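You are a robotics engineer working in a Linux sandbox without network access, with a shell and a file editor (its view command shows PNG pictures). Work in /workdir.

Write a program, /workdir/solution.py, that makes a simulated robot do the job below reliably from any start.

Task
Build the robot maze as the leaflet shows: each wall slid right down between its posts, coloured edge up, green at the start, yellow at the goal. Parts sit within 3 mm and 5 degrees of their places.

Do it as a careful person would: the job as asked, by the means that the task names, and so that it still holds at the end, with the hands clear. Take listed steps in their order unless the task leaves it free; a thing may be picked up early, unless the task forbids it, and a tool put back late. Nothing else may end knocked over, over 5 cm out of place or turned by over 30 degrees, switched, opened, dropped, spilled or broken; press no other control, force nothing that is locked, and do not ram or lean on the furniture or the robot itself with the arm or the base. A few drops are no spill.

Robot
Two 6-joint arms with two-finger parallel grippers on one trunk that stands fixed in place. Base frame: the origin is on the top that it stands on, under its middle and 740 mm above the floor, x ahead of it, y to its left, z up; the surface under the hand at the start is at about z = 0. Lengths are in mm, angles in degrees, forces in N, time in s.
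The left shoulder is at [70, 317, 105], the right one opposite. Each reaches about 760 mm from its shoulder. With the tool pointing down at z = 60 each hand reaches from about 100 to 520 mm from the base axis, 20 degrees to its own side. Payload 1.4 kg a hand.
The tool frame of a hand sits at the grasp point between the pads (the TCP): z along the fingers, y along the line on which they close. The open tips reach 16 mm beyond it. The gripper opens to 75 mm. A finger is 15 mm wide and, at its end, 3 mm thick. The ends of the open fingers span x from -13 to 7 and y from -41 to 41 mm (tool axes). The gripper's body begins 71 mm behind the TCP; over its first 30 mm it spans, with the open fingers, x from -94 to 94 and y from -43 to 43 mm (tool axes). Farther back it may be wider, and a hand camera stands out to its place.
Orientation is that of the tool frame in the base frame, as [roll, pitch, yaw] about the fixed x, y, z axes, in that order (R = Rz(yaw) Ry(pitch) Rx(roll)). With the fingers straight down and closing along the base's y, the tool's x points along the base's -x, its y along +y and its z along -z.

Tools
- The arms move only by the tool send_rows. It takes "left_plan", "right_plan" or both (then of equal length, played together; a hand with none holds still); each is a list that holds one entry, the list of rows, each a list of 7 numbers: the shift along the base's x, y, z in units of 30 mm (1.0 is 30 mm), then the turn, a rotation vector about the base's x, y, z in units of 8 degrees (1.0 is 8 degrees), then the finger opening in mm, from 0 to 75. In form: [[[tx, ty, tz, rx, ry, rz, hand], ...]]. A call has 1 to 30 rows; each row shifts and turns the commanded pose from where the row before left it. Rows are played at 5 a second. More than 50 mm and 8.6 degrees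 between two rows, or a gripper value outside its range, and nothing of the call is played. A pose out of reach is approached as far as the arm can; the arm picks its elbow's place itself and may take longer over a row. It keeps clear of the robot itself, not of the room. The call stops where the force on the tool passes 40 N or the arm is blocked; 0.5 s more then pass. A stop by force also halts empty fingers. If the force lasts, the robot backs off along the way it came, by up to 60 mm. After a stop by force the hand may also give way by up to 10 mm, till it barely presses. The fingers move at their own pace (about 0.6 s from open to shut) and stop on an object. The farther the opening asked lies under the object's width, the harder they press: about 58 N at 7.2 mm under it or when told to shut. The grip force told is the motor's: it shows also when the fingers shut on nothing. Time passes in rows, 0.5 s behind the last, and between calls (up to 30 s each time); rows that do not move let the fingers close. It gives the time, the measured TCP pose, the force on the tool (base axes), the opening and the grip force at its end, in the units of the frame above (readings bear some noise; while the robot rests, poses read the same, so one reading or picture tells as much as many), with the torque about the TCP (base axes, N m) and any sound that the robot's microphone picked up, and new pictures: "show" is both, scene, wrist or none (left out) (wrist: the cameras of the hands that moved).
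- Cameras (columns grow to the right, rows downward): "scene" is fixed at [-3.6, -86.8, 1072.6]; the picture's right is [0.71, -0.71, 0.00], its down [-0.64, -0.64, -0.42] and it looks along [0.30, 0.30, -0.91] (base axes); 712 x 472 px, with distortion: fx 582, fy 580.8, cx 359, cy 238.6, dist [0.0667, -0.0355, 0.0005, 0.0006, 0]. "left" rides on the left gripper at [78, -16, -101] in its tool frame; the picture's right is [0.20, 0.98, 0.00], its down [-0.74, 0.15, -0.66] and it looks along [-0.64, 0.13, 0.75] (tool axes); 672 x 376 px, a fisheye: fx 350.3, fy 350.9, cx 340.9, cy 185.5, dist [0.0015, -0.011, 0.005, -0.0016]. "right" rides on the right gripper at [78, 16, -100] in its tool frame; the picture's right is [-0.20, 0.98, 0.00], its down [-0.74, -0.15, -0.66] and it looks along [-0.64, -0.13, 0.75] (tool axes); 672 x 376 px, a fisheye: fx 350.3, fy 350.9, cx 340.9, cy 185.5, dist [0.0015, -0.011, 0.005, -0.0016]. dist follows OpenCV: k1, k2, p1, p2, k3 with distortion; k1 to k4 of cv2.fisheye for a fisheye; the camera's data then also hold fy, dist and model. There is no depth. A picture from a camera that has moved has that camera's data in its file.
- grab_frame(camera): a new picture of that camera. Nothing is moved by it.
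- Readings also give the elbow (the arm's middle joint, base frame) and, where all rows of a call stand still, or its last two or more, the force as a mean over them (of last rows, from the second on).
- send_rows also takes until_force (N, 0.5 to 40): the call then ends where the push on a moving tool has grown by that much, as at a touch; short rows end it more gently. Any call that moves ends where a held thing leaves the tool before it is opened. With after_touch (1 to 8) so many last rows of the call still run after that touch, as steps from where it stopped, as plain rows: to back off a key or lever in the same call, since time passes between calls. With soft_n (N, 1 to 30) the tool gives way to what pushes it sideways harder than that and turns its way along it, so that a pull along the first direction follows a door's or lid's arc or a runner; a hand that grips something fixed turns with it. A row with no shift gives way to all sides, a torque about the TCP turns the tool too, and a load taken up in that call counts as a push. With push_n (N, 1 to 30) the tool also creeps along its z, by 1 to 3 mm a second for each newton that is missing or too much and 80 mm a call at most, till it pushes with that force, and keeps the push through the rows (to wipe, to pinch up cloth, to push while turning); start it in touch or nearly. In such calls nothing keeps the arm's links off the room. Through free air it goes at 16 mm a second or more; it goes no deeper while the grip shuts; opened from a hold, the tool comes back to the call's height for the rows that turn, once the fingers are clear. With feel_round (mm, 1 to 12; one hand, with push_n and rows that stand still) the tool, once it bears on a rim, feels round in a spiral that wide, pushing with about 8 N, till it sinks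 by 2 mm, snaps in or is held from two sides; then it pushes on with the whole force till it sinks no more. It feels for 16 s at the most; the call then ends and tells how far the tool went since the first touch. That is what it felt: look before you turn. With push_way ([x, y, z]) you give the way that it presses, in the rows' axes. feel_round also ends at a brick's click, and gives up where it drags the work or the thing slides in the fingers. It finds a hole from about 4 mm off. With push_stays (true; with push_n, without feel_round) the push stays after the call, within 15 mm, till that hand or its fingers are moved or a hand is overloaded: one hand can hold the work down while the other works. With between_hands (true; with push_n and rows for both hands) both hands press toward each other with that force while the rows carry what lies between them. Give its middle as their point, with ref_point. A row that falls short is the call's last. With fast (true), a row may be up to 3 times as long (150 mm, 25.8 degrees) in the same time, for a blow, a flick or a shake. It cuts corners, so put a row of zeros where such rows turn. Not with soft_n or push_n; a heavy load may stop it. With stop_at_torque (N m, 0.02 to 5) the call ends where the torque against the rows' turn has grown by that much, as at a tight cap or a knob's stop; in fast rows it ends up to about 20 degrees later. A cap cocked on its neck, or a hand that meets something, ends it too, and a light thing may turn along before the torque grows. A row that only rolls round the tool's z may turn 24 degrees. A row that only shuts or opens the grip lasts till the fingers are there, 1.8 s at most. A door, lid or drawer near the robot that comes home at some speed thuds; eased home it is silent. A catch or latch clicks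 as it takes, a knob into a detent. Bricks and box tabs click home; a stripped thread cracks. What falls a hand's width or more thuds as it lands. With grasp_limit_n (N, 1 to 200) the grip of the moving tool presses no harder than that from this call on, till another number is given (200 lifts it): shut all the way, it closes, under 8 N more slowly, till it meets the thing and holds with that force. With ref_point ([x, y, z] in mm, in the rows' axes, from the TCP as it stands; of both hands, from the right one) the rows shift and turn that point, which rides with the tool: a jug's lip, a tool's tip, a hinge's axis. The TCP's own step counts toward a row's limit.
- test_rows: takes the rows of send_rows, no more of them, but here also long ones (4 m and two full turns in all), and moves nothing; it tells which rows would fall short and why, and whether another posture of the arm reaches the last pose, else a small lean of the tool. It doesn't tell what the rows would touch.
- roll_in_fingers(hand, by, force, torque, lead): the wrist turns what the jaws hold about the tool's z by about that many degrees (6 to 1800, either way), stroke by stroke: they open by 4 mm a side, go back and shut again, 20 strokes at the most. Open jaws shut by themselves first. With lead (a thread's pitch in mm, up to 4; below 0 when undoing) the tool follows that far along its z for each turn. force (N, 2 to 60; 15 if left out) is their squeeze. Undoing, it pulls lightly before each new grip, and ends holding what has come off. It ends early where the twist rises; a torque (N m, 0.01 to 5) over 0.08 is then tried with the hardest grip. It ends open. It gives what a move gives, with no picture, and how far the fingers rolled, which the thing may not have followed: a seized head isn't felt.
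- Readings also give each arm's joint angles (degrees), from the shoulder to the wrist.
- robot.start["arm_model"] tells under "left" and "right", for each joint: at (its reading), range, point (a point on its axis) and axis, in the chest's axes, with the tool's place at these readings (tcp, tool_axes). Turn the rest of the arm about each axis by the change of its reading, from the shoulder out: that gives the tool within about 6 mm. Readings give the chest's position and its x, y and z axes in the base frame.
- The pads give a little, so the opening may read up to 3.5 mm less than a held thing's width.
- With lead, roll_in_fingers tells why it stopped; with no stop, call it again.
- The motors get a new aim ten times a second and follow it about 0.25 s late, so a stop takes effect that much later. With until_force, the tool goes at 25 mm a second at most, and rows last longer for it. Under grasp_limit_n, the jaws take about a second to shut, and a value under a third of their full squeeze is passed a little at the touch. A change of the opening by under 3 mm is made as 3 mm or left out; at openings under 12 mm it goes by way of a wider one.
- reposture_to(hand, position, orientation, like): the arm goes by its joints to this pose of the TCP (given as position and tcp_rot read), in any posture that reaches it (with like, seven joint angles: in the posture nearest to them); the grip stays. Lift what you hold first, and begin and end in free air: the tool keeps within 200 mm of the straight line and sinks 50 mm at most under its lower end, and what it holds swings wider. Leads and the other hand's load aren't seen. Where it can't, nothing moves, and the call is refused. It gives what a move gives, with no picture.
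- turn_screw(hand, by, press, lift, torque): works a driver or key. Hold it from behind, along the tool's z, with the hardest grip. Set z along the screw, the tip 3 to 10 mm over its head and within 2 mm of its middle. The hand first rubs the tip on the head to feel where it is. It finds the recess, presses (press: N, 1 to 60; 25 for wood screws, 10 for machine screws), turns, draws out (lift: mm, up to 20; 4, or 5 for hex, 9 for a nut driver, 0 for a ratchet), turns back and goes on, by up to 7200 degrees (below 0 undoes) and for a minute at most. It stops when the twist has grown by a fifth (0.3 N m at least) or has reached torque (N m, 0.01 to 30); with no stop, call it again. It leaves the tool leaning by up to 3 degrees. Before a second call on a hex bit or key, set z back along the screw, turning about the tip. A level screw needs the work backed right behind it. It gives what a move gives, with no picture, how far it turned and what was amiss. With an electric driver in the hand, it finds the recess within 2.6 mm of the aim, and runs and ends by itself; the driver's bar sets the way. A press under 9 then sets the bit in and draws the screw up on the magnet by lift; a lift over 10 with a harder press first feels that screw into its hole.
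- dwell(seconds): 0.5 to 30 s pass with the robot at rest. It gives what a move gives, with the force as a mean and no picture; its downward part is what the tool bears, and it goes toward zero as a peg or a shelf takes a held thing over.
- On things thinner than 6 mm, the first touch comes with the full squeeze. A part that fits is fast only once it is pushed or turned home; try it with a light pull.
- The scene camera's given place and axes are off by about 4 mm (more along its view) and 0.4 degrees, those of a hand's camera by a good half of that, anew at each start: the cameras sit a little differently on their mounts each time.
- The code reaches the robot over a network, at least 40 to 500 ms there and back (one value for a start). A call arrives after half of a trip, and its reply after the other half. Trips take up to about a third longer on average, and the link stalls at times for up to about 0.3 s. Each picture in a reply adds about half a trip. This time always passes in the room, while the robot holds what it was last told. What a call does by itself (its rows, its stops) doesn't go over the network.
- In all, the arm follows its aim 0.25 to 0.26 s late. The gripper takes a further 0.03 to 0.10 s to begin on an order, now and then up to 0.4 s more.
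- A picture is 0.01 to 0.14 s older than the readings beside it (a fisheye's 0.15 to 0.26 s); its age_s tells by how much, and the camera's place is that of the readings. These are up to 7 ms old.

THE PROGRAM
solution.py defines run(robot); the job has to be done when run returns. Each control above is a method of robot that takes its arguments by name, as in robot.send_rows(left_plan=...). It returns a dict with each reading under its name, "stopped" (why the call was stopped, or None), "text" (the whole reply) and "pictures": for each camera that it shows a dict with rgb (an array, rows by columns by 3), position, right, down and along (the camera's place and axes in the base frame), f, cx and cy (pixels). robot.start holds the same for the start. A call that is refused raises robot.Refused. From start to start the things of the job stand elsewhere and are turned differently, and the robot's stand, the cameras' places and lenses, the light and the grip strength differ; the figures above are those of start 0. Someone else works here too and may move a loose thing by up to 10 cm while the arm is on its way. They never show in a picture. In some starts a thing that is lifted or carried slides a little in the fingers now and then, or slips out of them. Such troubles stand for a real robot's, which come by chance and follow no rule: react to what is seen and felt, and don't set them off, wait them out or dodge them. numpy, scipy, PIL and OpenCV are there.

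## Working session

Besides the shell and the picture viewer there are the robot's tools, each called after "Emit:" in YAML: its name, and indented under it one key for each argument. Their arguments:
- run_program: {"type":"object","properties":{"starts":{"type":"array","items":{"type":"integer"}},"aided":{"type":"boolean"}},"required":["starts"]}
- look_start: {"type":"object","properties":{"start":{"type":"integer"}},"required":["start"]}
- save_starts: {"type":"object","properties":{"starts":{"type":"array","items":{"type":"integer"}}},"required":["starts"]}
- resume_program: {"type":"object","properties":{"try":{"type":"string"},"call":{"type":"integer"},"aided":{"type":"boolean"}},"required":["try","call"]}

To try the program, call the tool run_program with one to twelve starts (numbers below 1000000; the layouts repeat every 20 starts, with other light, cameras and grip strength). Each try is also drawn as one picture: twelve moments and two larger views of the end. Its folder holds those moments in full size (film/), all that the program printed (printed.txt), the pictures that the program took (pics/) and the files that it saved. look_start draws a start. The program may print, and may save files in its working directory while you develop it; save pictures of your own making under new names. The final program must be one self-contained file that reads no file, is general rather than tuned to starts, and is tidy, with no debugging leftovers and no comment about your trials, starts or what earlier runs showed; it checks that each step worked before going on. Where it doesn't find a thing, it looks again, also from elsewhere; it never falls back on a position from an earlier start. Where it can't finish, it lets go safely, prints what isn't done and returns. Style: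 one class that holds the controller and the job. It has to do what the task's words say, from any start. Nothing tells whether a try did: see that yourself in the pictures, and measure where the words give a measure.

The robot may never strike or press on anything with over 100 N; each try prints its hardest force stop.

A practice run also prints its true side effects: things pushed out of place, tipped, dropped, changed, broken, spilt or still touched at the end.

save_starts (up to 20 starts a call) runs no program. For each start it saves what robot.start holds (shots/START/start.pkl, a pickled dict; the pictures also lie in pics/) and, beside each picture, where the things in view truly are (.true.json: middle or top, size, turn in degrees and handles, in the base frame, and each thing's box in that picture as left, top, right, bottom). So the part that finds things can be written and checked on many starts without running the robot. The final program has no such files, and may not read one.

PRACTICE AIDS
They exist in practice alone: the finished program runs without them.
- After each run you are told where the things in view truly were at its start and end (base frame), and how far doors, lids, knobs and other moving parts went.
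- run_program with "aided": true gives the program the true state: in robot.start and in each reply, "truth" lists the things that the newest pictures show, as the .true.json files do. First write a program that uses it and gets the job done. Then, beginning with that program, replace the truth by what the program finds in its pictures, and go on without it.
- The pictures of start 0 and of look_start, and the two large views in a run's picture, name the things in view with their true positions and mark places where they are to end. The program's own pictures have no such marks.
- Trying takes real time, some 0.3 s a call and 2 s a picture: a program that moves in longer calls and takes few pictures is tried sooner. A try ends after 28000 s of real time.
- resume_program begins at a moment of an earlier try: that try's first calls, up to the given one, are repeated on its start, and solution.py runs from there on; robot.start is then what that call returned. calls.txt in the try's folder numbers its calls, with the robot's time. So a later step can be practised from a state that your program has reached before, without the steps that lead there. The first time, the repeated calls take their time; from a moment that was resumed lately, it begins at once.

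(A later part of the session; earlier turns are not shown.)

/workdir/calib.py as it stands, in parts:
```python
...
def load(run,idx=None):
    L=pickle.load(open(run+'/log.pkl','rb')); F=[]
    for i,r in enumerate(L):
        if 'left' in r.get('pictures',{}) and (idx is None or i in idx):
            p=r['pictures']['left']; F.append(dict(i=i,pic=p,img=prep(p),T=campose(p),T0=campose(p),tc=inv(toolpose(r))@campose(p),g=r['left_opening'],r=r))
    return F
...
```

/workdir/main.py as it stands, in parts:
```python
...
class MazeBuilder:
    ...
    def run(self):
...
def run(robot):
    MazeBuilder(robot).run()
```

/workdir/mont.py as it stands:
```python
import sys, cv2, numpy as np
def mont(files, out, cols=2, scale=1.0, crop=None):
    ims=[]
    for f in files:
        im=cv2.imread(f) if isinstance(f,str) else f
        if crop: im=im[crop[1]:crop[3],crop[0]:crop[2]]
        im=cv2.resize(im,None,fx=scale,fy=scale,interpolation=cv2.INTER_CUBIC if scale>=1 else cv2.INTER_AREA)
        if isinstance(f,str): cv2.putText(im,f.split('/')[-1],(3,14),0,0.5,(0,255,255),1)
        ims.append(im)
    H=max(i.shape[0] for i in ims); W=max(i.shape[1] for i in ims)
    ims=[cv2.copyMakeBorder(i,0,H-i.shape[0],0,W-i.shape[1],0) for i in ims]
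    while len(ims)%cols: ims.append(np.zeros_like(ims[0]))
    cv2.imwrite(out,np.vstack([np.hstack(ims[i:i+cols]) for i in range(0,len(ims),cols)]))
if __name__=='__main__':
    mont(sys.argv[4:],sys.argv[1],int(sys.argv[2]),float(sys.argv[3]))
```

View /workdir/runs/005_start1/film.png

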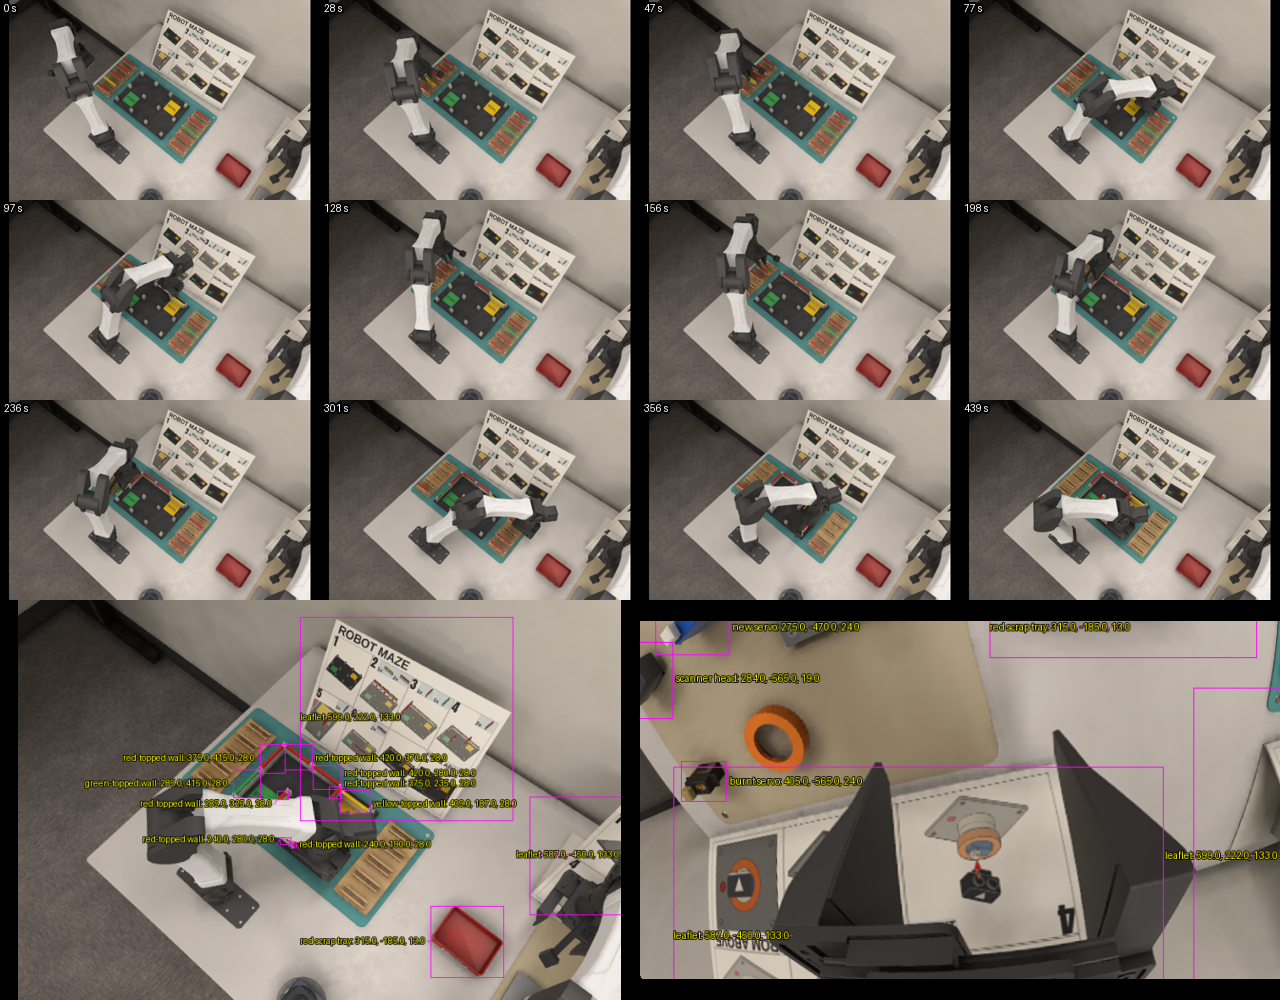

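```bash
cd /workdir; cat > rl.py <<'EOF'
import pickle, cv2, numpy as np, glob
def readlog(run):
    if not run.startswith('runs'): run=glob.glob(f'runs/{int(run):03d}_*')[0]
    out=[]
    with open(run+'/log.pkl','rb') as f:
        while True:
            try: n,kw,r=pickle.load(f)
            except EOFError: break
            out.append((n,kw,r))
    return out
def decode(r):
    r=dict(r); r['pictures']={c:{**p,'rgb':cv2.imdecode(np.frombuffer(p['rgb'],np.uint8),1)} for c,p in r['pictures'].items()}
    return r
def bgr(r,c='left'): return decode(r)['pictures'][c]['rgb'][...,::-1].copy()
EOF
python3 -c "
from rl import *
from mont import mont
L=readlog('5')
for i,(n,kw,r) in enumerate(L[:50]):
    print(i,n,len(kw.get('left_plan',[[]])[0]),r['time'],r['left_position'],r['left_tcp_rot'],r['left_force'],r['left_opening'],list(r['pictures']))
P=[i for i,(n,kw,r) in enumerate(L) if 'left' in r['pictures']]
mont([bgr(L[i][2]) for i in (8,26,28,29,30,31)],'tmp/a.png',2,1.5,(130,0,600,300))
" | cut -c1-150
```

```text
0 start 0 0.0 [189.6, 628.5, 119.6] [179.2, -0.3, -179.8] [0.4, -0.9, 0.3] 74.9 ['scene', 'right', 'left']
1 send_rows 21 5.9 [283.8, 288.4, 145.0] [-179.7, 0.5, 179.9] [0.5, 0.0, 1.3] 29.6 ['left']
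2 send_rows 12 9.9 [310.8, 338.1, 110.7] [-178.3, 1.2, 178.8] [-0.7, 1.4, 1.6] 29.6 ['left']
3 send_rows 16 14.5 [307.0, 215.5, 111.3] [-178.4, 1.5, 133.8] [-0.5, 0.5, 1.8] 29.6 ['left']
4 send_rows 28 21.4 [285.5, 493.3, 88.2] [-178.1, 0.2, -90.9] [-1.2, -0.1, 0.6] 25.8 ['left']
5 send_rows 10 24.8 [283.9, 510.8, 64.0] [-178.3, 0.2, -90.8] [-0.9, 0.5, 1.6] 25.8 ['left']
6 send_rows 10 28.2 [282.7, 509.7, 63.9] [-178.4, -0.1, -91.1] [-0.3, 0.3, 1.8] 25.8 ['left']
7 send_rows 6 30.9 [283.0, 512.5, 32.5] [-178.4, 0.3, -91.0] [0.0, 0.4, 1.2] 25.8 []
8 send_rows 4 32.7 [282.7, 512.8, 32.2] [-178.4, 0.3, -91.0] [0.6, 0.7, 2.7] 19.4 ['left']
9 send_rows 5 34.9 [282.8, 511.4, 34.8] [-179.3, -0.9, -90.8] [-7.0, -9.4, -24.8] 19.4 []
10 send_rows 30 36.4 [283.7, 513.1, 32.7] [179.5, -1.5, -90.7] [0.6, 0.7, -0.5] 19.4 []Traceback (most recent call last):
  File "<string>", line 6, in <module>
    print(i,n,len(kw.get('left_plan',[[]])[0]),r['time'],r['left_position'],r['left_tcp_rot'],r['left_force'],r['left_opening'],list(r['pictures']))
                                               ~^^^^^^^^
KeyError: 'time'
```

```bash
cd /workdir; python3 -c "
from rl import *
from mont import mont
L=readlog('5')
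print(L[11][2].keys(), L[11][2]['text'])
for i,(n,kw,r) in enumerate(L[:56]):
    if i>24 and 'time' in r: print(i,len(kw.get('left_plan',[[]])[0]),r['time'],r['left_position'],r['left_tcp_rot'],r['left_force'],r['left_joint angles'],r['left_opening'],list(r['pictures']))
mont([bgr(L[i][2]) for i in (8,30,32,34,35,41)],'tmp/a.png',2,1.5,(130,0,600,300))
" | cut -c1-170
```

```text
dict_keys(['stopped', 'text', 'taken', 'pictures']) taken
25 2 75.5 [407.4, 179.9, 36.9] [179.2, -5.0, 89.6] [-3.5, 2.6, -1.1] [27.4, 28.6, 0.0, 89.8, 63.2, 94.8, -63.0] 7.2 []
26 2 76.9 [408.5, 177.6, 38.0] [179.0, -4.7, 89.4] [-1.1, 1.4, -0.5] [27.5, 28.6, 0.0, 89.5, 63.1, 94.6, -63.1] 22.0 []
27 5 78.9 [409.4, 178.9, 75.6] [179.7, -5.0, 89.3] [-4.3, 2.9, -3.4] [27.3, 27.8, 0.0, 82.1, 72.1, 94.6, -63.3] 22.0 []
28 14 82.7 [414.2, 56.3, 83.0] [178.8, 0.8, 89.0] [-0.3, 0.6, 2.1] [39.2, 42.6, 0.0, 55.6, 80.4, 90.1, -51.8] 26.2 ['left']
29 9 86.0 [421.2, 53.7, 65.1] [-180.0, 2.6, 88.7] [-1.1, 1.8, 1.7] [38.1, 44.2, 0.0, 56.7, 77.6, 87.9, -53.2] 26.2 ['left']
30 6 88.8 [420.6, 48.1, 31.9] [-179.8, 2.6, 89.1] [1.2, 0.8, 1.1] [38.6, 45.5, 0.0, 61.9, 71.2, 87.8, -52.3] 26.2 []
31 4 90.7 [420.3, 48.2, 31.7] [-179.7, 2.5, 89.0] [-0.2, 0.3, 1.6] [38.7, 45.6, 0.0, 61.9, 71.2, 87.8, -52.3] 7.2 ['left']
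32 5 92.8 [418.5, 49.7, 72.1] [-179.3, 2.2, 89.0] [-6.4, 5.9, -2.2] [38.7, 45.6, 0.0, 52.6, 80.9, 87.9, -52.3] 7.2 []
33 18 97.3 [414.7, 273.9, 70.2] [178.6, 2.0, 89.0] [0.2, 1.1, 0.1] [10.4, 18.8, 0.0, 94.8, 64.7, 88.2, -80.6] 7.2 ['left']
34 10 100.6 [421.0, 275.4, 69.0] [179.0, 0.8, 89.5] [-0.9, 0.0, 1.0] [10.4, 20.8, 0.0, 92.6, 65.5, 89.3, -80.1] 7.2 ['left']
35 5 103.0 [421.0, 276.0, 57.5] [179.1, 0.6, 89.4] [1.2, 0.2, 2.5] [10.5, 21.3, 0.0, 94.5, 63.2, 89.6, -80.1] 7.2 ['left']
36 10 106.3 [421.1, 276.5, 35.7] [179.0, 0.5, 89.5] [4.4, -1.6, 8.3] [10.5, 22.4, 0.0, 98.1, 58.4, 89.7, -80.1] 7.2 ['left']
37 2 108.0 [421.0, 276.4, 36.0] [179.0, 0.5, 89.4] [1.8, 0.3, 4.0] [10.5, 22.4, 0.0, 98.1, 58.4, 89.7, -80.1] 7.2 []
38 2 109.9 [420.9, 276.9, 36.2] [179.0, 0.5, 89.5] [0.1, 0.3, -0.1] [10.4, 22.3, 0.0, 98.1, 58.5, 89.7, -80.1] 22.0 []
39 6 112.0 [418.7, 277.1, 66.8] [-179.4, 0.2, 89.5] [-0.7, 0.7, -2.9] [10.4, 21.8, 0.0, 91.7, 67.0, 89.7, -80.1] 22.0 []
40 30 119.0 [406.3, 499.5, 97.6] [-178.5, -4.8, -92.0] [-2.8, -1.5, 0.6] [-36.8, 37.5, 0.0, 61.9, 82.5, 85.3, 51.1] 26.2 []
41 5 120.9 [408.7, 497.6, 91.1] [-179.1, -5.0, -91.8] [-4.0, -1.6, -1.2] [-36.4, 38.2, 0.0, 62.3, 81.8, 85.5, 51.8] 26.2 ['left']
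42 10 124.2 [422.5, 505.2, 66.3] [-177.8, -0.9, -91.0] [1.8, 1.5, 1.8] [-35.2, 38.2, 0.0, 67.1, 73.5, 88.0, 53.8] 26.2 ['left']
43 10 127.7 [422.1, 504.1, 66.5] [-178.5, 0.1, -91.2] [2.7, 2.1, 0.3] [-34.7, 38.0, 0.0, 67.2, 73.6, 89.2, 54.1] 26.2 ['left']
44 6 130.2 [423.0, 508.2, 38.8] [-178.0, 0.4, -90.9] [0.7, 0.4, 1.7] [-35.1, 38.6, 0.0, 72.5, 67.1, 89.1, 54.0] 26.2 []
45 4 132.1 [421.3, 508.1, 38.2] [-178.2, 0.3, -91.0] [1.6, 0.4, 2.9] [-35.2, 38.6, 0.0, 72.7, 67.1, 89.2, 53.9] 7.2 ['left']
46 5 134.2 [420.3, 506.6, 72.0] [-178.9, -0.2, -91.0] [-1.1, -0.4, -2.3] [-35.1, 38.4, 0.0, 65.4, 75.5, 89.1, 53.9] 7.2 []
47 15 138.2 [425.1, 364.8, 82.7] [-177.2, -3.8, -91.4] [-1.4, -0.1, 0.9] [-18.5, 23.5, 0.0, 86.5, 68.6, 85.4, 70.2] 7.2 ['left']
48 10 141.6 [420.6, 367.2, 76.9] [-178.9, -1.0, -91.1] [1.7, 1.6, 1.3] [-17.7, 23.4, 0.0, 87.4, 68.4, 88.7, 71.3] 7.2 ['left']
49 5 143.9 [421.1, 367.3, 66.5] [-178.5, -0.8, -91.1] [0.0, 0.8, 1.4] [-17.7, 23.5, 0.0, 89.7, 65.7, 88.7, 71.3] 7.2 ['left']
50 9 147.0 [421.0, 367.1, 41.9] [-178.6, -0.9, -91.1] [2.5, 1.3, 4.5] [-17.6, 24.6, 0.0, 93.7, 60.7, 88.7, 71.3] 7.2 ['left']
51 2 148.7 [420.8, 367.1, 42.2] [-178.6, -0.9, -91.1] [0.0, 0.6, 1.1] [-17.6, 24.6, 0.0, 93.7, 60.7, 88.7, 71.3] 7.2 []
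52 2 150.1 [420.7, 367.1, 41.9] [-178.7, -0.8, -91.1] [1.1, 1.2, 0.8] [-17.6, 24.6, 0.0, 93.7, 60.7, 88.8, 71.3] 22.4 []
53 6 152.2 [418.4, 366.3, 76.7] [-179.8, -1.2, -91.0] [-0.4, 0.4, -2.3] [-17.6, 23.6, 0.0, 87.1, 69.4, 88.8, 71.4] 22.4 []
54 15 156.1 [372.3, 494.7, 93.6] [-178.4, 0.6, -90.7] [-1.4, 0.5, 1.4] [-37.6, 25.8, 0.0, 79.9, 72.7, 89.5, 51.7] 26.2 ['left']
55 10 159.4 [376.3, 505.9, 66.8] [-178.3, -0.4, -91.5] [-2.5, -0.9, 1.2] [-38.8, 29.3, 0.0, 81.1, 68.6, 88.6, 49.8] 26.2 ['left']Traceback (most recent call last):
  File "<string>", line 8, in <module>
    mont([bgr(L[i][2]) for i in (8,30,32,34,35,41)],'tmp/a.png',2,1.5,(130,0,600,300))
          ~~~^^^^^^^^^
  File "/workdir/rl.py", line 14, in bgr
    def bgr(r,c='left'): return decode(r)['pictures'][c]['rgb'][...,::-1].copy()
                                ~~~~~~~~~~~~~~~~~~~~~^^^
KeyError: 'left'
```

```bash
cd /workdir && ls && wc -l main.py && cat main.py
```

```text
calib.py
devtail.py
env.sh
fr.pkl
geo.py
kin.py
main.py
mk.sh
mont.py
par.pkl
pics
rl.py
runs
shots
solution.py
start0
t_scene.py
tmp
trk.py
694 main.py
"""Builds the robot maze: takes each wall by its faces and slides it down between its posts.

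Poses are 4 x 4 matrices, lengths in mm, angles in degrees. The world frame is the base frame
as the scene camera gives it; the hand camera measures the hand against the board in that frame.
"""
from collections import namedtuple
from types import SimpleNamespace

import cv2
import numpy as np
from numpy.linalg import inv, norm
from scipy.spatial.transform import Rotation

DARK, LIGHT, TEAL, RED, GREEN, YELLOW, OTHER, HAND = range(8)
TINT = np.array([(.27, .27, .28), (.72, .71, .69), (.30, .58, .57), (.72, .16, .15),
                 (.24, .66, .34), (.95, .78, .12), (.5, .5, .5), (.2, .2, .2)])
NAME = {RED: "red", GREEN: "green", YELLOW: "yellow"}

# The kit. The board's frame lies on the middle of its top, with x up the leaflet's plan and y to its left.
PITCH, BOARD_TOP, RACK_TOP, POST_HEIGHT = 90.0, 12.0, 7.0, 32.0
WALL_HEIGHT = 32.0
START_TILE, GOAL_TILE = np.array([-45.0, 90.0, 0.0]), np.array([45.0, -90.0, 0.0])
# The leaflet's walls in the order of its steps: step, colour, middle and heading on the board.
LEAFLET = [(2, YELLOW, 90, -90, 90), (2, RED, 90, 0, 90), (2, RED, 90, 90, 90),
           (3, RED, 45, 135, 0), (3, GREEN, -45, 135, 0),
           (4, RED, -45, 45, 0), (4, RED, 45, -45, 0),
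           (5, RED, -45, -135, 0),
           (6, RED, -90, 0, 90), (6, RED, -90, -90, 90)]

EDGES = np.array([(0, 1), (1, 2), (2, 3), (3, 0), (4, 5), (5, 6), (6, 7), (7, 4), (0, 4), (1, 5), (2, 6), (3, 7)])
FACES = np.array([(0, 2, 1), (4, 5, 6), (0, 1, 5), (1, 2, 6), (2, 3, 7), (3, 0, 4)])
JOINTS = [0, 1, 3, 4, 5, 6]
DOWN = np.diag([-1.0, 1.0, -1.0, 1.0])

Body = namedtuple("Body", "corners colours")


def frame(x=0.0, y=0.0, z=0.0, rx=0.0, ry=0.0, rz=0.0):
    """The pose with this shift and this rotation vector."""
    pose = np.eye(4)
    pose[:3, :3] = cv2.Rodrigues(np.radians([float(rx), float(ry), float(rz)]))[0]
    pose[:3, 3] = x, y, z
    return pose


def offset(a, b):
    """Shift and rotation vector that take pose b to pose a, in the axes that both are given in."""
    turn = Rotation.from_matrix(a[:3, :3] @ b[:3, :3].T).as_rotvec(degrees=True)
    return np.r_[a[:3, 3] - b[:3, 3], turn]


def nudged(pose, step):
    """The pose after such a shift and turn."""
    out = frame(*(pose[:3, 3] + step[:3]), *step[3:])
    out[:3, :3] = out[:3, :3] @ pose[:3, :3]
    return out


def carry(pose, points):
    return points @ pose[:3, :3].T + pose[:3, 3]


def heading(axis):
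    return np.degrees(np.arctan2(axis[1], axis[0]))


def block(x, y, z, top_x=None, top_y=None):
    """The corners of a box, or of a frustum where its top is given."""
    def ring(xs, ys, height):
        (x0, x1), (y0, y1) = sorted(xs), sorted(ys)
        return [(x0, y0, height), (x1, y0, height), (x1, y1, height), (x0, y1, height)]
    return np.array(ring(x, y, z[0]) + ring(top_x or x, top_y or y, z[1]), float)


def body(parts):
    return Body(np.array([p[0] for p in parts]).reshape(-1, 8, 3), np.array([p[1] for p in parts], int))


def placed(pose, thing):
    return Body(carry(pose, thing.corners), thing.colours)


def joined(things):
    things = [body([])] + list(things)
    return Body(np.concatenate([t.corners for t in things]), np.concatenate([t.colours for t in things]))


def wall_body(colour):
    """A wall about its middle: x along it, z toward the coloured edge."""
    parts = [(block((-38.3, 38.3), (-3.9, 3.9), (9.6, 16)), colour),
             (block((-38.3, 38.3), (-3.9, 3.9), (-16, 9.6)), LIGHT)]
    parts += [(block((38.3 * s, 42 * s), (-1.55, 1.55), (-16, 16)), LIGHT) for s in (-1, 1)]
    return body(parts)


def post_places():
    return np.array([(i * PITCH, j * PITCH, 0) for i in (-1, 0, 1) for j in (-1.5, -.5, .5, 1.5)])


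def board_body():
    parts = [(block((-120, 120), (-172, 172), (-12, -9)), TEAL),
             (block((-104.8, 104.8), (-149.8, 149.8), (-9, 0)), DARK),
             (block((-30.1, 30.1), (-30.1, 30.1), (0, .1)) + START_TILE, GREEN),
             (block((-30.1, 30.1), (-30.1, 30.1), (0, .1)) + GOAL_TILE, YELLOW)]
    for post in post_places():
        parts.append((block((-2.5, 2.5), (-2.5, 2.5), (0, 31)) + post, LIGHT))
        for a in (-1, 1):
            for b in (-1, 1):
                x, y = (2 * a, 6.1 * a), (2 * b, 6.1 * b)
                parts.append((block(x, y, (0, 30)) + post, LIGHT))
                parts.append((block(x, y, (30, 32.2), (3.5 * a, 5.3 * a), (3.5 * b, 5.3 * b)) + post, LIGHT))
    return body(parts)


def hand_body(opening):
    """What of the gripper may hide things from its camera, in the tool frame, with a margin."""
    inner = max(opening / 2 - 2.5, 0)
    parts = [(block((-30, 22), (s * inner, s * (opening / 2 + 27)), (-62, 18.5),
                    (-15.5, 9.5), (s * inner, s * (opening / 2 + 5.5))), HAND) for s in (-1, 1)]
    return body(parts + [(block((-94, 30), (-75, 75), (-95, -55)), HAND)])


def project(picture, points):
    """Pixels of points in the camera's frame."""
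    x, y, z = points[..., 0], points[..., 1], points[..., 2]
    k = picture["dist"]
    if picture["model"] == "fisheye":
        r = np.hypot(x, y) + 1e-12
        t = np.arctan2(r, z)
        s = t * (1 + t**2 * (k[0] + t**2 * (k[1] + t**2 * (k[2] + t**2 * k[3])))) / r
        u, v = x * s, y * s
    else:
        x, y = x / z, y / z
        r2 = x * x + y * y
        s = 1 + r2 * (k[0] + r2 * (k[1] + r2 * k[4]))
        u = x * s + 2 * k[2] * x * y + k[3] * (r2 + 2 * x * x)
        v = y * s + k[2] * (r2 + 2 * y * y) + 2 * k[3] * x * y
    return np.stack([picture["f"] * u + picture["cx"], picture["fy"] * v + picture["cy"]], -1)


def rays(picture, pixels):
    """Unit rays of pixels in the camera's frame."""
    x, y = (pixels[..., 0] - picture["cx"]) / picture["f"], (pixels[..., 1] - picture["cy"]) / picture["fy"]
    k = picture["dist"]
    if picture["model"] == "fisheye":
        t = d = np.hypot(x, y) + 1e-12
        for _ in range(3):
            t = d / (1 + t**2 * (k[0] + t**2 * (k[1] + t**2 * (k[2] + t**2 * k[3]))))
        return np.stack([x * np.sin(t) / d, y * np.sin(t) / d, np.cos(t)], -1)
    a, b = x, y
    for _ in range(5):
        r2 = a * a + b * b
        s = 1 + r2 * (k[0] + r2 * (k[1] + r2 * k[4]))
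        a, b = ((x - 2 * k[2] * a * b - k[3] * (r2 + 2 * a * a)) / s,
                (y - k[2] * (r2 + 2 * b * b) - 2 * k[3] * a * b) / s)
    out = np.stack([a, b, np.ones_like(a)], -1)
    return out / norm(out, axis=-1, keepdims=True)


def cast(corners, directions):
    """For each ray from the origin the first solid that it meets (-1: none) and how far off."""
    a, b, c = (corners[:, FACES[:, i]] for i in range(3))
    normal = np.cross(b - a, c - a)
    level = (normal * a).sum(-1)
    middle = corners.mean(1)
    reach = (middle**2).sum(1) - ((corners - middle[:, None])**2).sum(-1).max(1)
    least = np.where(reach > 0, np.sqrt(np.abs(reach)), -np.inf).astype(np.float32)
    i, j = np.nonzero(directions.astype(np.float32) @ middle.T.astype(np.float32) > least)
    slope = np.einsum("kfc,kc->kf", normal[j], directions[i]) + 1e-15
    t = level[j] / slope
    enter, leave = np.where(slope < 0, t, -np.inf).max(1), np.where(slope > 0, t, np.inf).min(1)
    keep = np.nonzero((enter < leave) & (enter > 0))[0]
    keep = keep[np.argsort(-enter[keep])]
    solid, depth = np.full(len(directions), -1), np.full(len(directions), np.inf)
    solid[i[keep]], depth[i[keep]] = j[keep], enter[keep]
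    return solid, depth


class Unfinished(Exception):
    """A step that could not be done."""


class MazeBuilder:
    TRAVEL = 105.0
    GRIP_RISE = 10.0
    LEAD_IN = np.array([1.2, 1.3, 1.9, -1.9, 1.2, 1.5])

    def __init__(self, robot):
        self.robot = robot
        self.reply = robot.start
        model = robot.start["arm_model"]["left"]
        chest = np.eye(4)
        chest[:3, :3], chest[:3, 3] = np.array(robot.start["chest axes"]).T, robot.start["chest position"]
        self.home_joints = np.array(model["at"])[JOINTS]
        self.limits = np.array(model["range"])[JOINTS] + [2.5, -2.5]
        self.pivots = carry(chest, np.array(model["point"])[JOINTS])
        axes = np.array(model["axis"])[JOINTS] @ chest[:3, :3].T
        self.axes = axes / norm(axes, axis=1, keepdims=True)
        tool = frame(*model["tcp"])
        tool[:3, :3] = Rotation.from_matrix(np.array(model["tool_axes"]).T).as_matrix()
        self.home_tool = chest @ tool
        self.aim = self.read_tool()
        self.mount = inv(self.aim) @ self.camera_pose(robot.start["pictures"]["left"])
        self.grip = 75.0
        self.lag = np.zeros(6)
        self.sightings = []
        self.weights = None
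        self.board = None
        self.board_shape = board_body()
        self.loose = []
        self.built = {}
        self.held = None
        self.pad_side = 0.0

    # ------------------------------------------------------------------ the arm

    def read_tool(self):
        pose = frame(*self.reply["left_position"])
        pose[:3, :3] = Rotation.from_euler("xyz", self.reply["left_tcp_rot"], degrees=True).as_matrix()
        return pose

    def forward(self, joints):
        """The tool's pose at these joint angles, and how it moves with each of them."""
        pose, pivots, axes = np.eye(4), [], []
        for pivot, axis, angle in zip(self.pivots, self.axes, joints - self.home_joints):
            pivots.append(carry(pose, pivot))
            axes.append(pose[:3, :3] @ axis)
            turn = frame(0, 0, 0, *(axis * angle))
            turn[:3, 3] = pivot - turn[:3, :3] @ pivot
            pose = pose @ turn
        pose, axes = pose @ self.home_tool, np.array(axes)
        return pose, np.r_[np.radians(np.cross(axes, pose[:3, 3] - np.array(pivots))).T, axes.T]

    def inverse(self, pose):
        """Joint angles within their limits that come nearest to the pose."""
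        wrist = carry(pose, np.array([-45.0, 0, -130])) - self.pivots[0]
        swing = heading(wrist) * self.axes[0][2]
        roll = heading(-pose[:3, 0]) - heading(wrist)
        joints = np.clip([swing, 15, 100, 65, 90, (roll + 180) % 360 - 180], *self.limits.T)
        scale = np.array([1, 1, 1, 2, 2, 2])
        for _ in range(30):
            now, jacobian = self.forward(joints)
            error, jacobian = offset(pose, now) * scale, jacobian * scale[:, None]
            free = np.ones(6, bool)
            for _ in range(2):
                part = jacobian * free
                step = np.linalg.solve(part.T @ part + .01 * np.eye(6), part.T @ error)
                free &= ~((joints <= self.limits[:, 0]) & (step < 0) | (joints >= self.limits[:, 1]) & (step > 0))
            joints = np.clip(joints + step / max(1, np.abs(step).max() / 20), *self.limits.T)
            if np.abs(step).max() < 2e-3:
                break
        return joints

    def error_terms(self, joints):
        """How joint offsets, the camera's mount, the world's place and sag each put the hand off its reading."""
        pose, jacobian = self.forward(joints)
        mount = np.kron(np.eye(2), pose[:3, :3]) * [2, 2, 3, .4, .4, .4]
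        world = np.eye(6) * [10, 10, 3, .3, .3, .6]
        world[:3, 3:] = np.radians(np.cross(world[3:, 3:], pose[:3, 3] - self.board[:3, 3])).T
        sag = (jacobian * jacobian[2] / 5)[:, 1:4]
        return np.c_[2 * jacobian, mount, world, sag], pose[:3, 3]

    @staticmethod
    def kernel(a, b):
        near = np.exp(-.5 * (norm(a[1] - b[1]) / 150)**2)
        return a[0] @ b[0].T + near * np.diag([1, 1, 1, .6, .6, .3])**2

    def learn(self, read, true):
        """Adds a sighting to the Gaussian process that tells the hand's true pose from its reading."""
        terms = self.error_terms(self.inverse(read))
        self.sightings = self.sightings[-39:] + [(terms, offset(true, read))]
        gram = np.block([[self.kernel(a, b) for b, _ in self.sightings] for a, _ in self.sightings])
        noise = np.tile([.5, .5, .4, .15, .15, .15], len(self.sightings))**2
        seen = np.concatenate([s for _, s in self.sightings])
        self.weights = np.linalg.solve(gram + np.diag(noise), seen).reshape(-1, 6)

    def misreading(self, read):
        if not self.sightings:
            return np.zeros(6)
        terms = self.error_terms(self.inverse(read))
        return sum(self.kernel(terms, s) @ w for (s, _), w in zip(self.sightings, self.weights))

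    def as_read(self, true):
        """What the arm reads when the hand truly is at this pose."""
        read = true
        for _ in range(2):
            read = nudged(true, -self.misreading(read))
        return read

    def hand(self):
        read = self.read_tool()
        return nudged(read, self.misreading(read))

    def line(self, start, end, pace=35.0):
        """Poses from start to end, a row apart; the wrist turns by way of the middle of its range."""
        yaws = [heading(-p[:3, 0]) for p in (start, end)]
        first, last = (frame(rz=-yaw)[:3, :3] @ p[:3, :3] for yaw, p in zip(yaws, (start, end)))
        lean = Rotation.from_matrix(last @ first.T).as_rotvec(degrees=True)
        shift = end[:3, 3] - start[:3, 3]
        count = int(max(1, np.ceil(norm(shift) / pace), np.ceil((abs(yaws[1] - yaws[0]) + norm(lean)) / 8)))
        poses = []
        for s in np.arange(1, count + 1) / count:
            pose = frame(*(start[:3, 3] + s * shift), rz=yaws[0] + s * (yaws[1] - yaws[0]))
            pose[:3, :3] = pose[:3, :3] @ frame(0, 0, 0, *(s * lean))[:3, :3] @ first
            poses.append(pose)
        return poses

    def play(self, poses, grip=None, show="none", **options):
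        """Sends the commanded pose through these poses; tells whether all rows were played."""
        self.grip = self.grip if grip is None else float(grip)
        for first in range(0, len(poses), 30):
            rows = []
            for pose in poses[first:first + 30]:
                rows.append([*map(float, offset(pose, self.aim) / [30, 30, 30, 8, 8, 8]), self.grip])
                self.aim = pose
            last = first + 30 >= len(poses)
            self.reply = self.robot.send_rows(left_plan=[rows], show=show if last else "none", **options)
            if self.reply["stopped"]:
                print("stopped:", self.reply["stopped"])
                self.aim = self.read_tool()
                return False
        return True

    def route(self, end):
        """Poses to `end` that pass over everything on the mat."""
        if norm(end[:2, 3] - self.aim[:2, 3]) < 25 and norm(offset(end, self.aim)[3:]) < 12:
            return self.line(self.aim, end, 15)
        ups = [nudged(p, np.r_[0, 0, max(0, self.TRAVEL - p[2, 3]), 0, 0, 0]) for p in (self.aim, end)]
        poses = self.line(self.aim, ups[0], 20) + self.line(*ups) + self.line(ups[1], end, 20)
        return [self.forward(self.inverse(p))[0] for p in poses[:-1]] + [end]
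< truncated lines 352-444 >
...ef find_edges(self, view, line, pixels, reach):
        """Where each edge shows along its normal within reach of these pixels, and how clearly (0 to 1)."""
        steps = np.arange(-reach - 2, reach + 2.1, .5)
        across = pixels[:, None] + steps[:, None] * line.normals[:, None]
        along = (line.normals[:, ::-1] * [1, -1])[:, None]
        profile = sum(self.sample(view, line, across + s * along) for s in (-1.2, 0, 1.2)) / 3
        rise = (profile[:, 4:] + profile[:, 3:-1] - profile[:, 1:-3] - profile[:, :-4]) / 2
        before, here, after, steps = rise[:, :-2], rise[:, 1:-1], rise[:, 2:], steps[3:-3]
        score = np.where((here >= before) & (here > after) & (here > .09),
                         np.minimum(here, .35) * np.exp(-.5 * (steps / (reach + 1))**2), 0)
        best = np.arange(len(score)), score.argmax(1)
        bend = np.minimum(before[best] - 2 * here[best] + after[best], -1e-6)
        found = score[best] > 0
        at = np.where(found, steps[best[1]] + .25 * (before[best] - after[best]) / bend, 0)
        return pixels + at[:, None] * line.normals, found * np.minimum(here[best] / .3, 1)

    def align(self, view, thing, prior, spread, others, reaches=(6, 3, 2), search=0, start=None, spacing=4.0):
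        """Fits a body's outline to the picture. Poses are in the camera's frame; `spread` tells how far the body
        may be off `prior` along and about its own axes."""
        pose = prior if start is None else start
        stiffness = np.diag(1 / np.array(spread, float)**2)
        fit = SimpleNamespace(pose=pose, share=0.0, count=0, doubt=np.array(spread, float), line=None)
        for stage, reach in enumerate(reaches):
            line = self.outline(view, placed(pose, thing), others, spacing)
            if len(line.points) < 8:
                return fit
            shift = self.best_shift(view, line, search) if search and not stage else 0
            target, clear = self.find_edges(view, line, line.pixels + shift, reach)
            own = carry(inv(pose), line.points)
            for turn in range(5):
                points = carry(pose, own)
                pixels = project(view.picture, points)
                miss = ((target - pixels) * line.normals).sum(1)
                slope = np.stack([((project(view.picture, points + .01 * axis) - pixels) * line.normals).sum(1) * 100
                                  for axis in pose[:3, :3].T], 1)
                jacobian = np.c_[slope, np.radians(np.cross(own, slope))]
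                rest = miss if turn else miss - line.normals @ (shift * np.ones(2))
                weight = clear / (1 + (rest / (reach / 3 if turn else reach))**2)
                normal = jacobian.T @ (jacobian * weight[:, None]) + stiffness
                drift = offset(inv(prior) @ pose, np.eye(4))
                pose = pose @ frame(*np.linalg.solve(normal, jacobian.T @ (weight * miss) - stiffness @ drift))
        good = (clear > 0) & (np.abs(miss) < 1.2)
        return SimpleNamespace(pose=pose, share=good.mean(), count=int(good.sum()), line=line, good=good, miss=miss,
                               doubt=np.sqrt(np.diag(inv(normal))))

    @staticmethod
    def patches(view, colour):
        """The pixels of each patch of one of the kit's colours."""
        r, g, b = np.moveaxis(cv2.GaussianBlur(view.image, (0, 0), .6), -1, 0)
        if colour == RED:
            mask = (r > 1.7 * g) & (r > 1.6 * b) & (r - g > .12)
        elif colour == GREEN:
            mask = (g > 1.35 * r) & (g > 1.3 * b) & (g - b > .08)
        else:
            mask = (g > 2 * b) & (r > .95 * g) & (r < 1.5 * g) & (g - b > .2)
        count, labels, stats, _ = cv2.connectedComponentsWithStats(mask.astype(np.uint8), connectivity=4)
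        found = []
        for i in range(1, count):
            x, y, w, h, area = stats[i]
            if area >= 25:
                found.append(np.argwhere(labels[y:y + h, x:x + w] == i)[:, ::-1] + [float(x), float(y)])
        return found

    @staticmethod
    def footprint(view, pixels, height):
        """Middle, heading, length and width of a patch, taken to lie level at this height."""
        way = rays(view.picture, pixels) @ view.pose[:3, :3].T
        points = (view.pose[:3, 3] + way * ((height - view.pose[2, 3]) / np.minimum(way[:, 2], -.05))[:, None])[:, :2]
        (x, y), (length, width), angle = cv2.minAreaRect(points.astype(np.float32))
        if width > length:
            length, width, angle = width, length, angle + 90
        return SimpleNamespace(middle=np.array([x, y, height]), heading=angle, length=length, width=width, pixels=pixels)

    def tile_pairs(self, view):
        """Green and yellow squares that lie as far apart as the board's start and goal."""
        squares = [[f for f in (self.footprint(view, p, BOARD_TOP) for p in self.patches(view, colour))
                    if 35 < f.width and f.length < 90] for colour in (GREEN, YELLOW)]
        return [(s, g) for s in squares[0] for g in squares[1]
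                if abs(norm(s.middle - g.middle) - norm(START_TILE - GOAL_TILE)) < 35]

    def board_between(self, start, goal):
        turn = heading(goal.middle - start.middle) - heading(GOAL_TILE - START_TILE)
        return frame(*((start.middle + goal.middle) / 2), rz=turn)

    def find_board(self, view):
        """The board's pose from a view whose camera pose is taken as true, or None."""
        best = None
        for pair in self.tile_pairs(view):
            fit = self.align(view, self.board_shape, inv(view.pose) @ self.board_between(*pair),
                             (20, 20, .01, .01, .01, 10), body([]), (6, 4, 2))
            if fit.share > .5 and (best is None or fit.count > best.count):
                best = fit
        return best and view.pose @ best.pose

    def walls_in(self, view, but=None):
        """All walls that are known of, in the camera's frame."""
        walls = [*self.loose, *self.built.values()]
        things = [placed(inv(view.pose) @ w.pose, wall_body(w.colour)) for w in walls if w is not but]
        if self.held and self.held is not but and len(view.gripper.colours):
            things.append(placed(inv(self.mount) @ self.held.pose, wall_body(self.held.colour)))
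        return joined(things)

    def backdrop(self, view, but=None):
        return joined([placed(inv(view.pose) @ self.board, self.board_shape), self.walls_in(view, but)])

    def locate(self, view):
        """Corrects a hand view's pose by the board and learns from it; tells whether that worked."""
        prior = inv(view.pose) @ self.board
        spread = (4, 4, 4, 2, 2, 2) if self.sightings else (30, 30, 15, 6, 6, 6)
        starts = [prior]
        if not self.sightings:
            starts += [inv(view.pose) @ self.board_between(*pair) for pair in self.tile_pairs(view)]
        best = None
        for start in starts[::-1]:
            for search, reaches in ((10, (6, 3, 2)), (24, (14, 10, 6, 3, 2))):
                fit = self.align(view, self.board_shape, prior, spread, self.walls_in(view), reaches, search, start)
                best = fit if best is None or fit.share > best.share else best
                if best.share > .8:
                    break
        self.note("locate", view, best)
        if best.share > .7 and best.count > 60:
            view.pose, view.located = self.board @ inv(best.pose), True
            self.learn(view.read, view.pose @ inv(self.mount))
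        return view.located

    def spot_walls(self, view):
        """The walls that stand in full sight off their places."""
        found = []
        for colour in NAME:
            for pixels in self.patches(view, colour):
                cap = self.footprint(view, pixels, RACK_TOP + WALL_HEIGHT - 2)
                if not (55 < cap.length < 100 and cap.width < 24 and norm(cap.middle - self.board[:3, 3]) < 450):
                    continue
                if any(norm(cap.middle[:2] - w.pose[:2, 3]) < 15 for w in self.built.values()):
                    continue
                pose = frame(*cap.middle[:2], RACK_TOP + WALL_HEIGHT / 2, rz=cap.heading)
                close = norm(view.pose[:3, 3] - cap.middle) < 400
                board = placed(inv(view.pose) @ self.board, self.board_shape)
                fit = self.align(view, wall_body(colour), inv(view.pose) @ pose,
                                 (10, 10, 3 if close else .1, .3, .3, 10), board, (6, 3, 2) if close else (3, 2, 2), spacing=3.0)
                self.note("spot", view, fit)
                if fit.share > .6:
                    found.append(SimpleNamespace(colour=colour, pose=view.pose @ fit.pose))
        return found

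    def update_loose(self, view):
        """Notes the walls that a view shows; returns them."""
        seen = self.spot_walls(view)
        self.loose = seen + [w for w in self.loose if all(norm(w.pose[:2, 3] - s.pose[:2, 3]) > 14 for s in seen)]
        return seen

    def check_held(self, view):
        """Measures how the wall sits in the fingers."""
        wall = self.held
        fit = self.align(view, wall_body(wall.colour), inv(self.mount) @ wall.pose, (4, 2, 3, .4, 4, .5),
                         self.backdrop(view, wall), (6, 3, 2), spacing=2.5)
        self.note("held", view, fit)
        wall.pose = self.mount @ fit.pose
        print("  held", np.round(offset(wall.pose, DOWN), 2), round(fit.share, 2), fit.count, np.round(fit.doubt, 2))
        return fit.share > .6

    def note(self, *args):
        pass

    # ------------------------------------------------------------------ the job

    def facing(self, pose, hand_on_wall):
        """The wall's pose or its half turn, whichever lets the wrist stay nearer the middle of its range."""
        def strain(option):
            hand = option @ hand_on_wall
            joints = self.inverse(hand)
            return abs(joints[5]) + 10 * norm(offset(self.forward(joints)[0], hand))
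        return min((pose, pose @ frame(rz=180)), key=strain)

    def survey(self):
        view = self.view("scene")
        self.board = self.find_board(view)
        if self.board is None:
            raise Unfinished("the board was not found")
        self.update_loose(view)
        print("board", np.round(offset(self.board, np.eye(4)), 1))
        for w in self.loose:
            print("  wall", NAME[w.colour], np.round(offset(w.pose, np.eye(4)), 1))
        for place in ((-50, 0, 130, 0, 0, 0), (-20, 60, 100, 0, 0, 0), (-20, -60, 100, 0, 0, -45)):
            self.settle(self.command_for(self.board @ frame(*place) @ DOWN), 30)
            view = self.view("left")
            print("located", self.locate(view), np.round(offset(view.pose @ inv(self.mount), view.read), 2))

    def pick(self, colour, slot):
        options = [w for w in self.loose if w.colour == colour]
        if not options:
            raise Unfinished(f"no {NAME[colour]} wall was found")
        wall = min(options, key=lambda w: norm(w.pose[:3, 3] - slot[:3, 3]))
        on_wall = frame(z=self.GRIP_RISE) @ DOWN @ frame(y=-self.pad_side)
        pose = self.facing(wall.pose, on_wall)
        self.settle(self.command_for(pose @ frame(x=-15, z=55) @ on_wall), 26)
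        command = None
        for attempt in range(4):
            view = self.view("left")
            seen = [w for w in self.update_loose(view) if norm(w.pose[:2, 3] - pose[:2, 3]) < 20 and w.colour == colour]
            if not seen:
                raise Unfinished("the wall is not there")
            wall = seen[0]
            pose = self.facing(wall.pose, on_wall)
            goal = pose @ frame(x=-4, z=34) @ on_wall
            error = offset(goal, view.pose @ inv(self.mount))
            print("  pick", np.round(offset(pose, np.eye(4)), 1), "error", np.round(error, 2))
            if command is not None and norm(error[:2]) < 1.2 and norm(error[3:]) < 1:
                break
            command = self.command_for(goal) if command is None else nudged(command, error)
            self.settle(command)
        hand = view.pose @ inv(self.mount)
        down = nudged(self.aim, offset(self.as_read(pose @ on_wall), self.as_read(hand)))
        self.play(self.line(self.aim, down, 7) + [down])
        self.play([down] * 4, 0, "wrist")
        print("  grip", self.reply["left_opening"], self.reply["left_gripper_force"])
        self.loose = [w for w in self.loose if w is not wall]
        self.held = SimpleNamespace(colour=colour, pose=inv(self.hand()) @ pose)
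        print("  expect", np.round(offset(self.held.pose, DOWN), 2))
        self.held.pose = inv(on_wall)
        self.check_held(self.view("left"))
        self.play(self.line(self.aim, nudged(self.aim, np.r_[0, 0, 45, 0, 0, 0]), 9))

    def insert(self, index, slot):
        slot = self.facing(slot, inv(self.held.pose))
        above = slot @ frame(z=POST_HEIGHT + 5)
        command = self.command_for(above @ inv(self.held.pose))
        for attempt in range(5):
            self.settle(command)
            view = self.view("left")
            self.locate(view)
            self.check_held(view)
            hand = view.pose @ inv(self.mount)
            miss = offset(inv(above) @ hand @ self.held.pose, np.eye(4))
            print("  place", np.round(miss, 2), "lag", np.round(self.lag, 2))
            if attempt and np.abs(miss[:2]).max() < .7 and np.abs(miss[3:]).max() < .7:
                break
            command = nudged(command, offset(above @ inv(self.held.pose), hand))
        seated = slot @ inv(self.held.pose)
        down = nudged(self.aim, offset(self.as_read(seated), self.as_read(hand)))
        way = self.line(self.aim, down, 3.5)
        self.play(way[:4] + [way[3]], show="wrist")
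        view = self.view("left")
        self.locate(view)
        self.check_held(view)
        print("  entered", np.round(offset(inv(slot) @ view.pose @ inv(self.mount) @ self.held.pose, np.eye(4)), 2), self.reply["left_force"])
        press = nudged(down, np.r_[0, 0, -6, 0, 0, 0])
        self.play(way[4:] + [press] * 3, show="wrist")
        view = self.view("left")
        self.locate(view)
        self.check_held(view)
        print("  seated", np.round(offset(inv(slot) @ view.pose @ inv(self.mount) @ self.held.pose, np.eye(4)), 2), self.reply["left_force"])
        self.play([down] * 2)
        self.play([down] * 2, 22)
        self.built[index] = SimpleNamespace(colour=self.held.colour, pose=slot)
        self.held = None
        self.play(self.line(self.aim, nudged(self.aim, np.r_[0, 0, 45, 0, 0, 0]), 9))

    def run(self):
        try:
            self.survey()
            for index, (step, colour, x, y, turn) in enumerate(LEAFLET):
                print("wall", index, "t", self.reply["time"])
                slot = self.board @ frame(x, y, WALL_HEIGHT / 2, rz=turn)
                self.pick(colour, slot)
                self.insert(index, slot)
        except Unfinished as reason:
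            print("Not done:", reason)


def run(robot):
    MazeBuilder(robot).run()
```

```bash
cd /workdir && cat devtail.py mk.sh rl.py mont.py env.sh; ls runs* tries* 2>/dev/null | head -50
```

```text
# ---- development wrapper
import pickle as _pk, time as _tm
np.set_printoptions(suppress=True, linewidth=200)
_big = np.ones(30_000_000, np.uint8); del _big
class _Proxy:
    def __init__(self, robot):
        self._r = robot; self.start = robot.start; self.Refused = robot.Refused
        self._f = open('log.pkl', 'wb'); self._n = 0
        self._save('start', {}, robot.start)
    def _save(self, name, kw, r):
        r = dict(r)
        r['pictures'] = {c: {**p, 'rgb': cv2.imencode('.png', p['rgb'])[1].tobytes()} for c, p in (r.get('pictures') or {}).items()}
        _pk.dump((name, kw, r), self._f); self._f.flush()
    def __getattr__(self, name):
        def call(**kw):
            r = getattr(self._r, name)(**kw)
            if name != 'test_rows':
                self._n += 1
            self._save(name, kw, r)
            if r.get('pictures') or r.get('stopped'):
                print(f'   [call {self._n} {name} t={r.get("time")}]')
            return r
        return call
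_run = run
def run(robot):
    t = _tm.time(); c = _tm.process_time()
    _run(_Proxy(robot))
    print('real', round(_tm.time() - t), 'cpu', round(_tm.process_time() - c))
cat /workdir/main.py /workdir/devtail.py > /workdir/solution.py
import pickle, cv2, numpy as np, glob
def readlog(run):
    if not run.startswith('runs'): run=glob.glob(f'runs/{int(run):03d}_*')[0]
    out=[]
    with open(run+'/log.pkl','rb') as f:
        while True:
            try: n,kw,r=pickle.load(f)
            except EOFError: break
            out.append((n,kw,r))
    return out
def decode(r):
    r=dict(r); r['pictures']={c:{**p,'rgb':cv2.imdecode(np.frombuffer(p['rgb'],np.uint8),1)} for c,p in r['pictures'].items()}
    return r
def bgr(r,c='left'): return decode(r)['pictures'][c]['rgb'][...,::-1].copy()
import sys, cv2, numpy as np
def mont(files, out, cols=2, scale=1.0, crop=None):
    ims=[]
    for f in files:
        im=cv2.imread(f) if isinstance(f,str) else f
        if crop: im=im[crop[1]:crop[3],crop[0]:crop[2]]
        im=cv2.resize(im,None,fx=scale,fy=scale,interpolation=cv2.INTER_CUBIC if scale>=1 else cv2.INTER_AREA)
        if isinstance(f,str): cv2.putText(im,f.split('/')[-1],(3,14),0,0.5,(0,255,255),1)
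        ims.append(im)
    H=max(i.shape[0] for i in ims); W=max(i.shape[1] for i in ims)
    ims=[cv2.copyMakeBorder(i,0,H-i.shape[0],0,W-i.shape[1],0) for i in ims]
    while len(ims)%cols: ims.append(np.zeros_like(ims[0]))
    cv2.imwrite(out,np.vstack([np.hstack(ims[i:i+cols]) for i in range(0,len(ims),cols)]))
if __name__=='__main__':
    mont(sys.argv[4:],sys.argv[1],int(sys.argv[2]),float(sys.argv[3]))
export MALLOC_TRIM_THRESHOLD_=1000000000 MALLOC_MMAP_THRESHOLD_=1000000000 OMP_NUM_THREADS=1 OPENBLAS_NUM_THREADS=1
runs:
002_start16
003_start1
004_start1
005_start1
```

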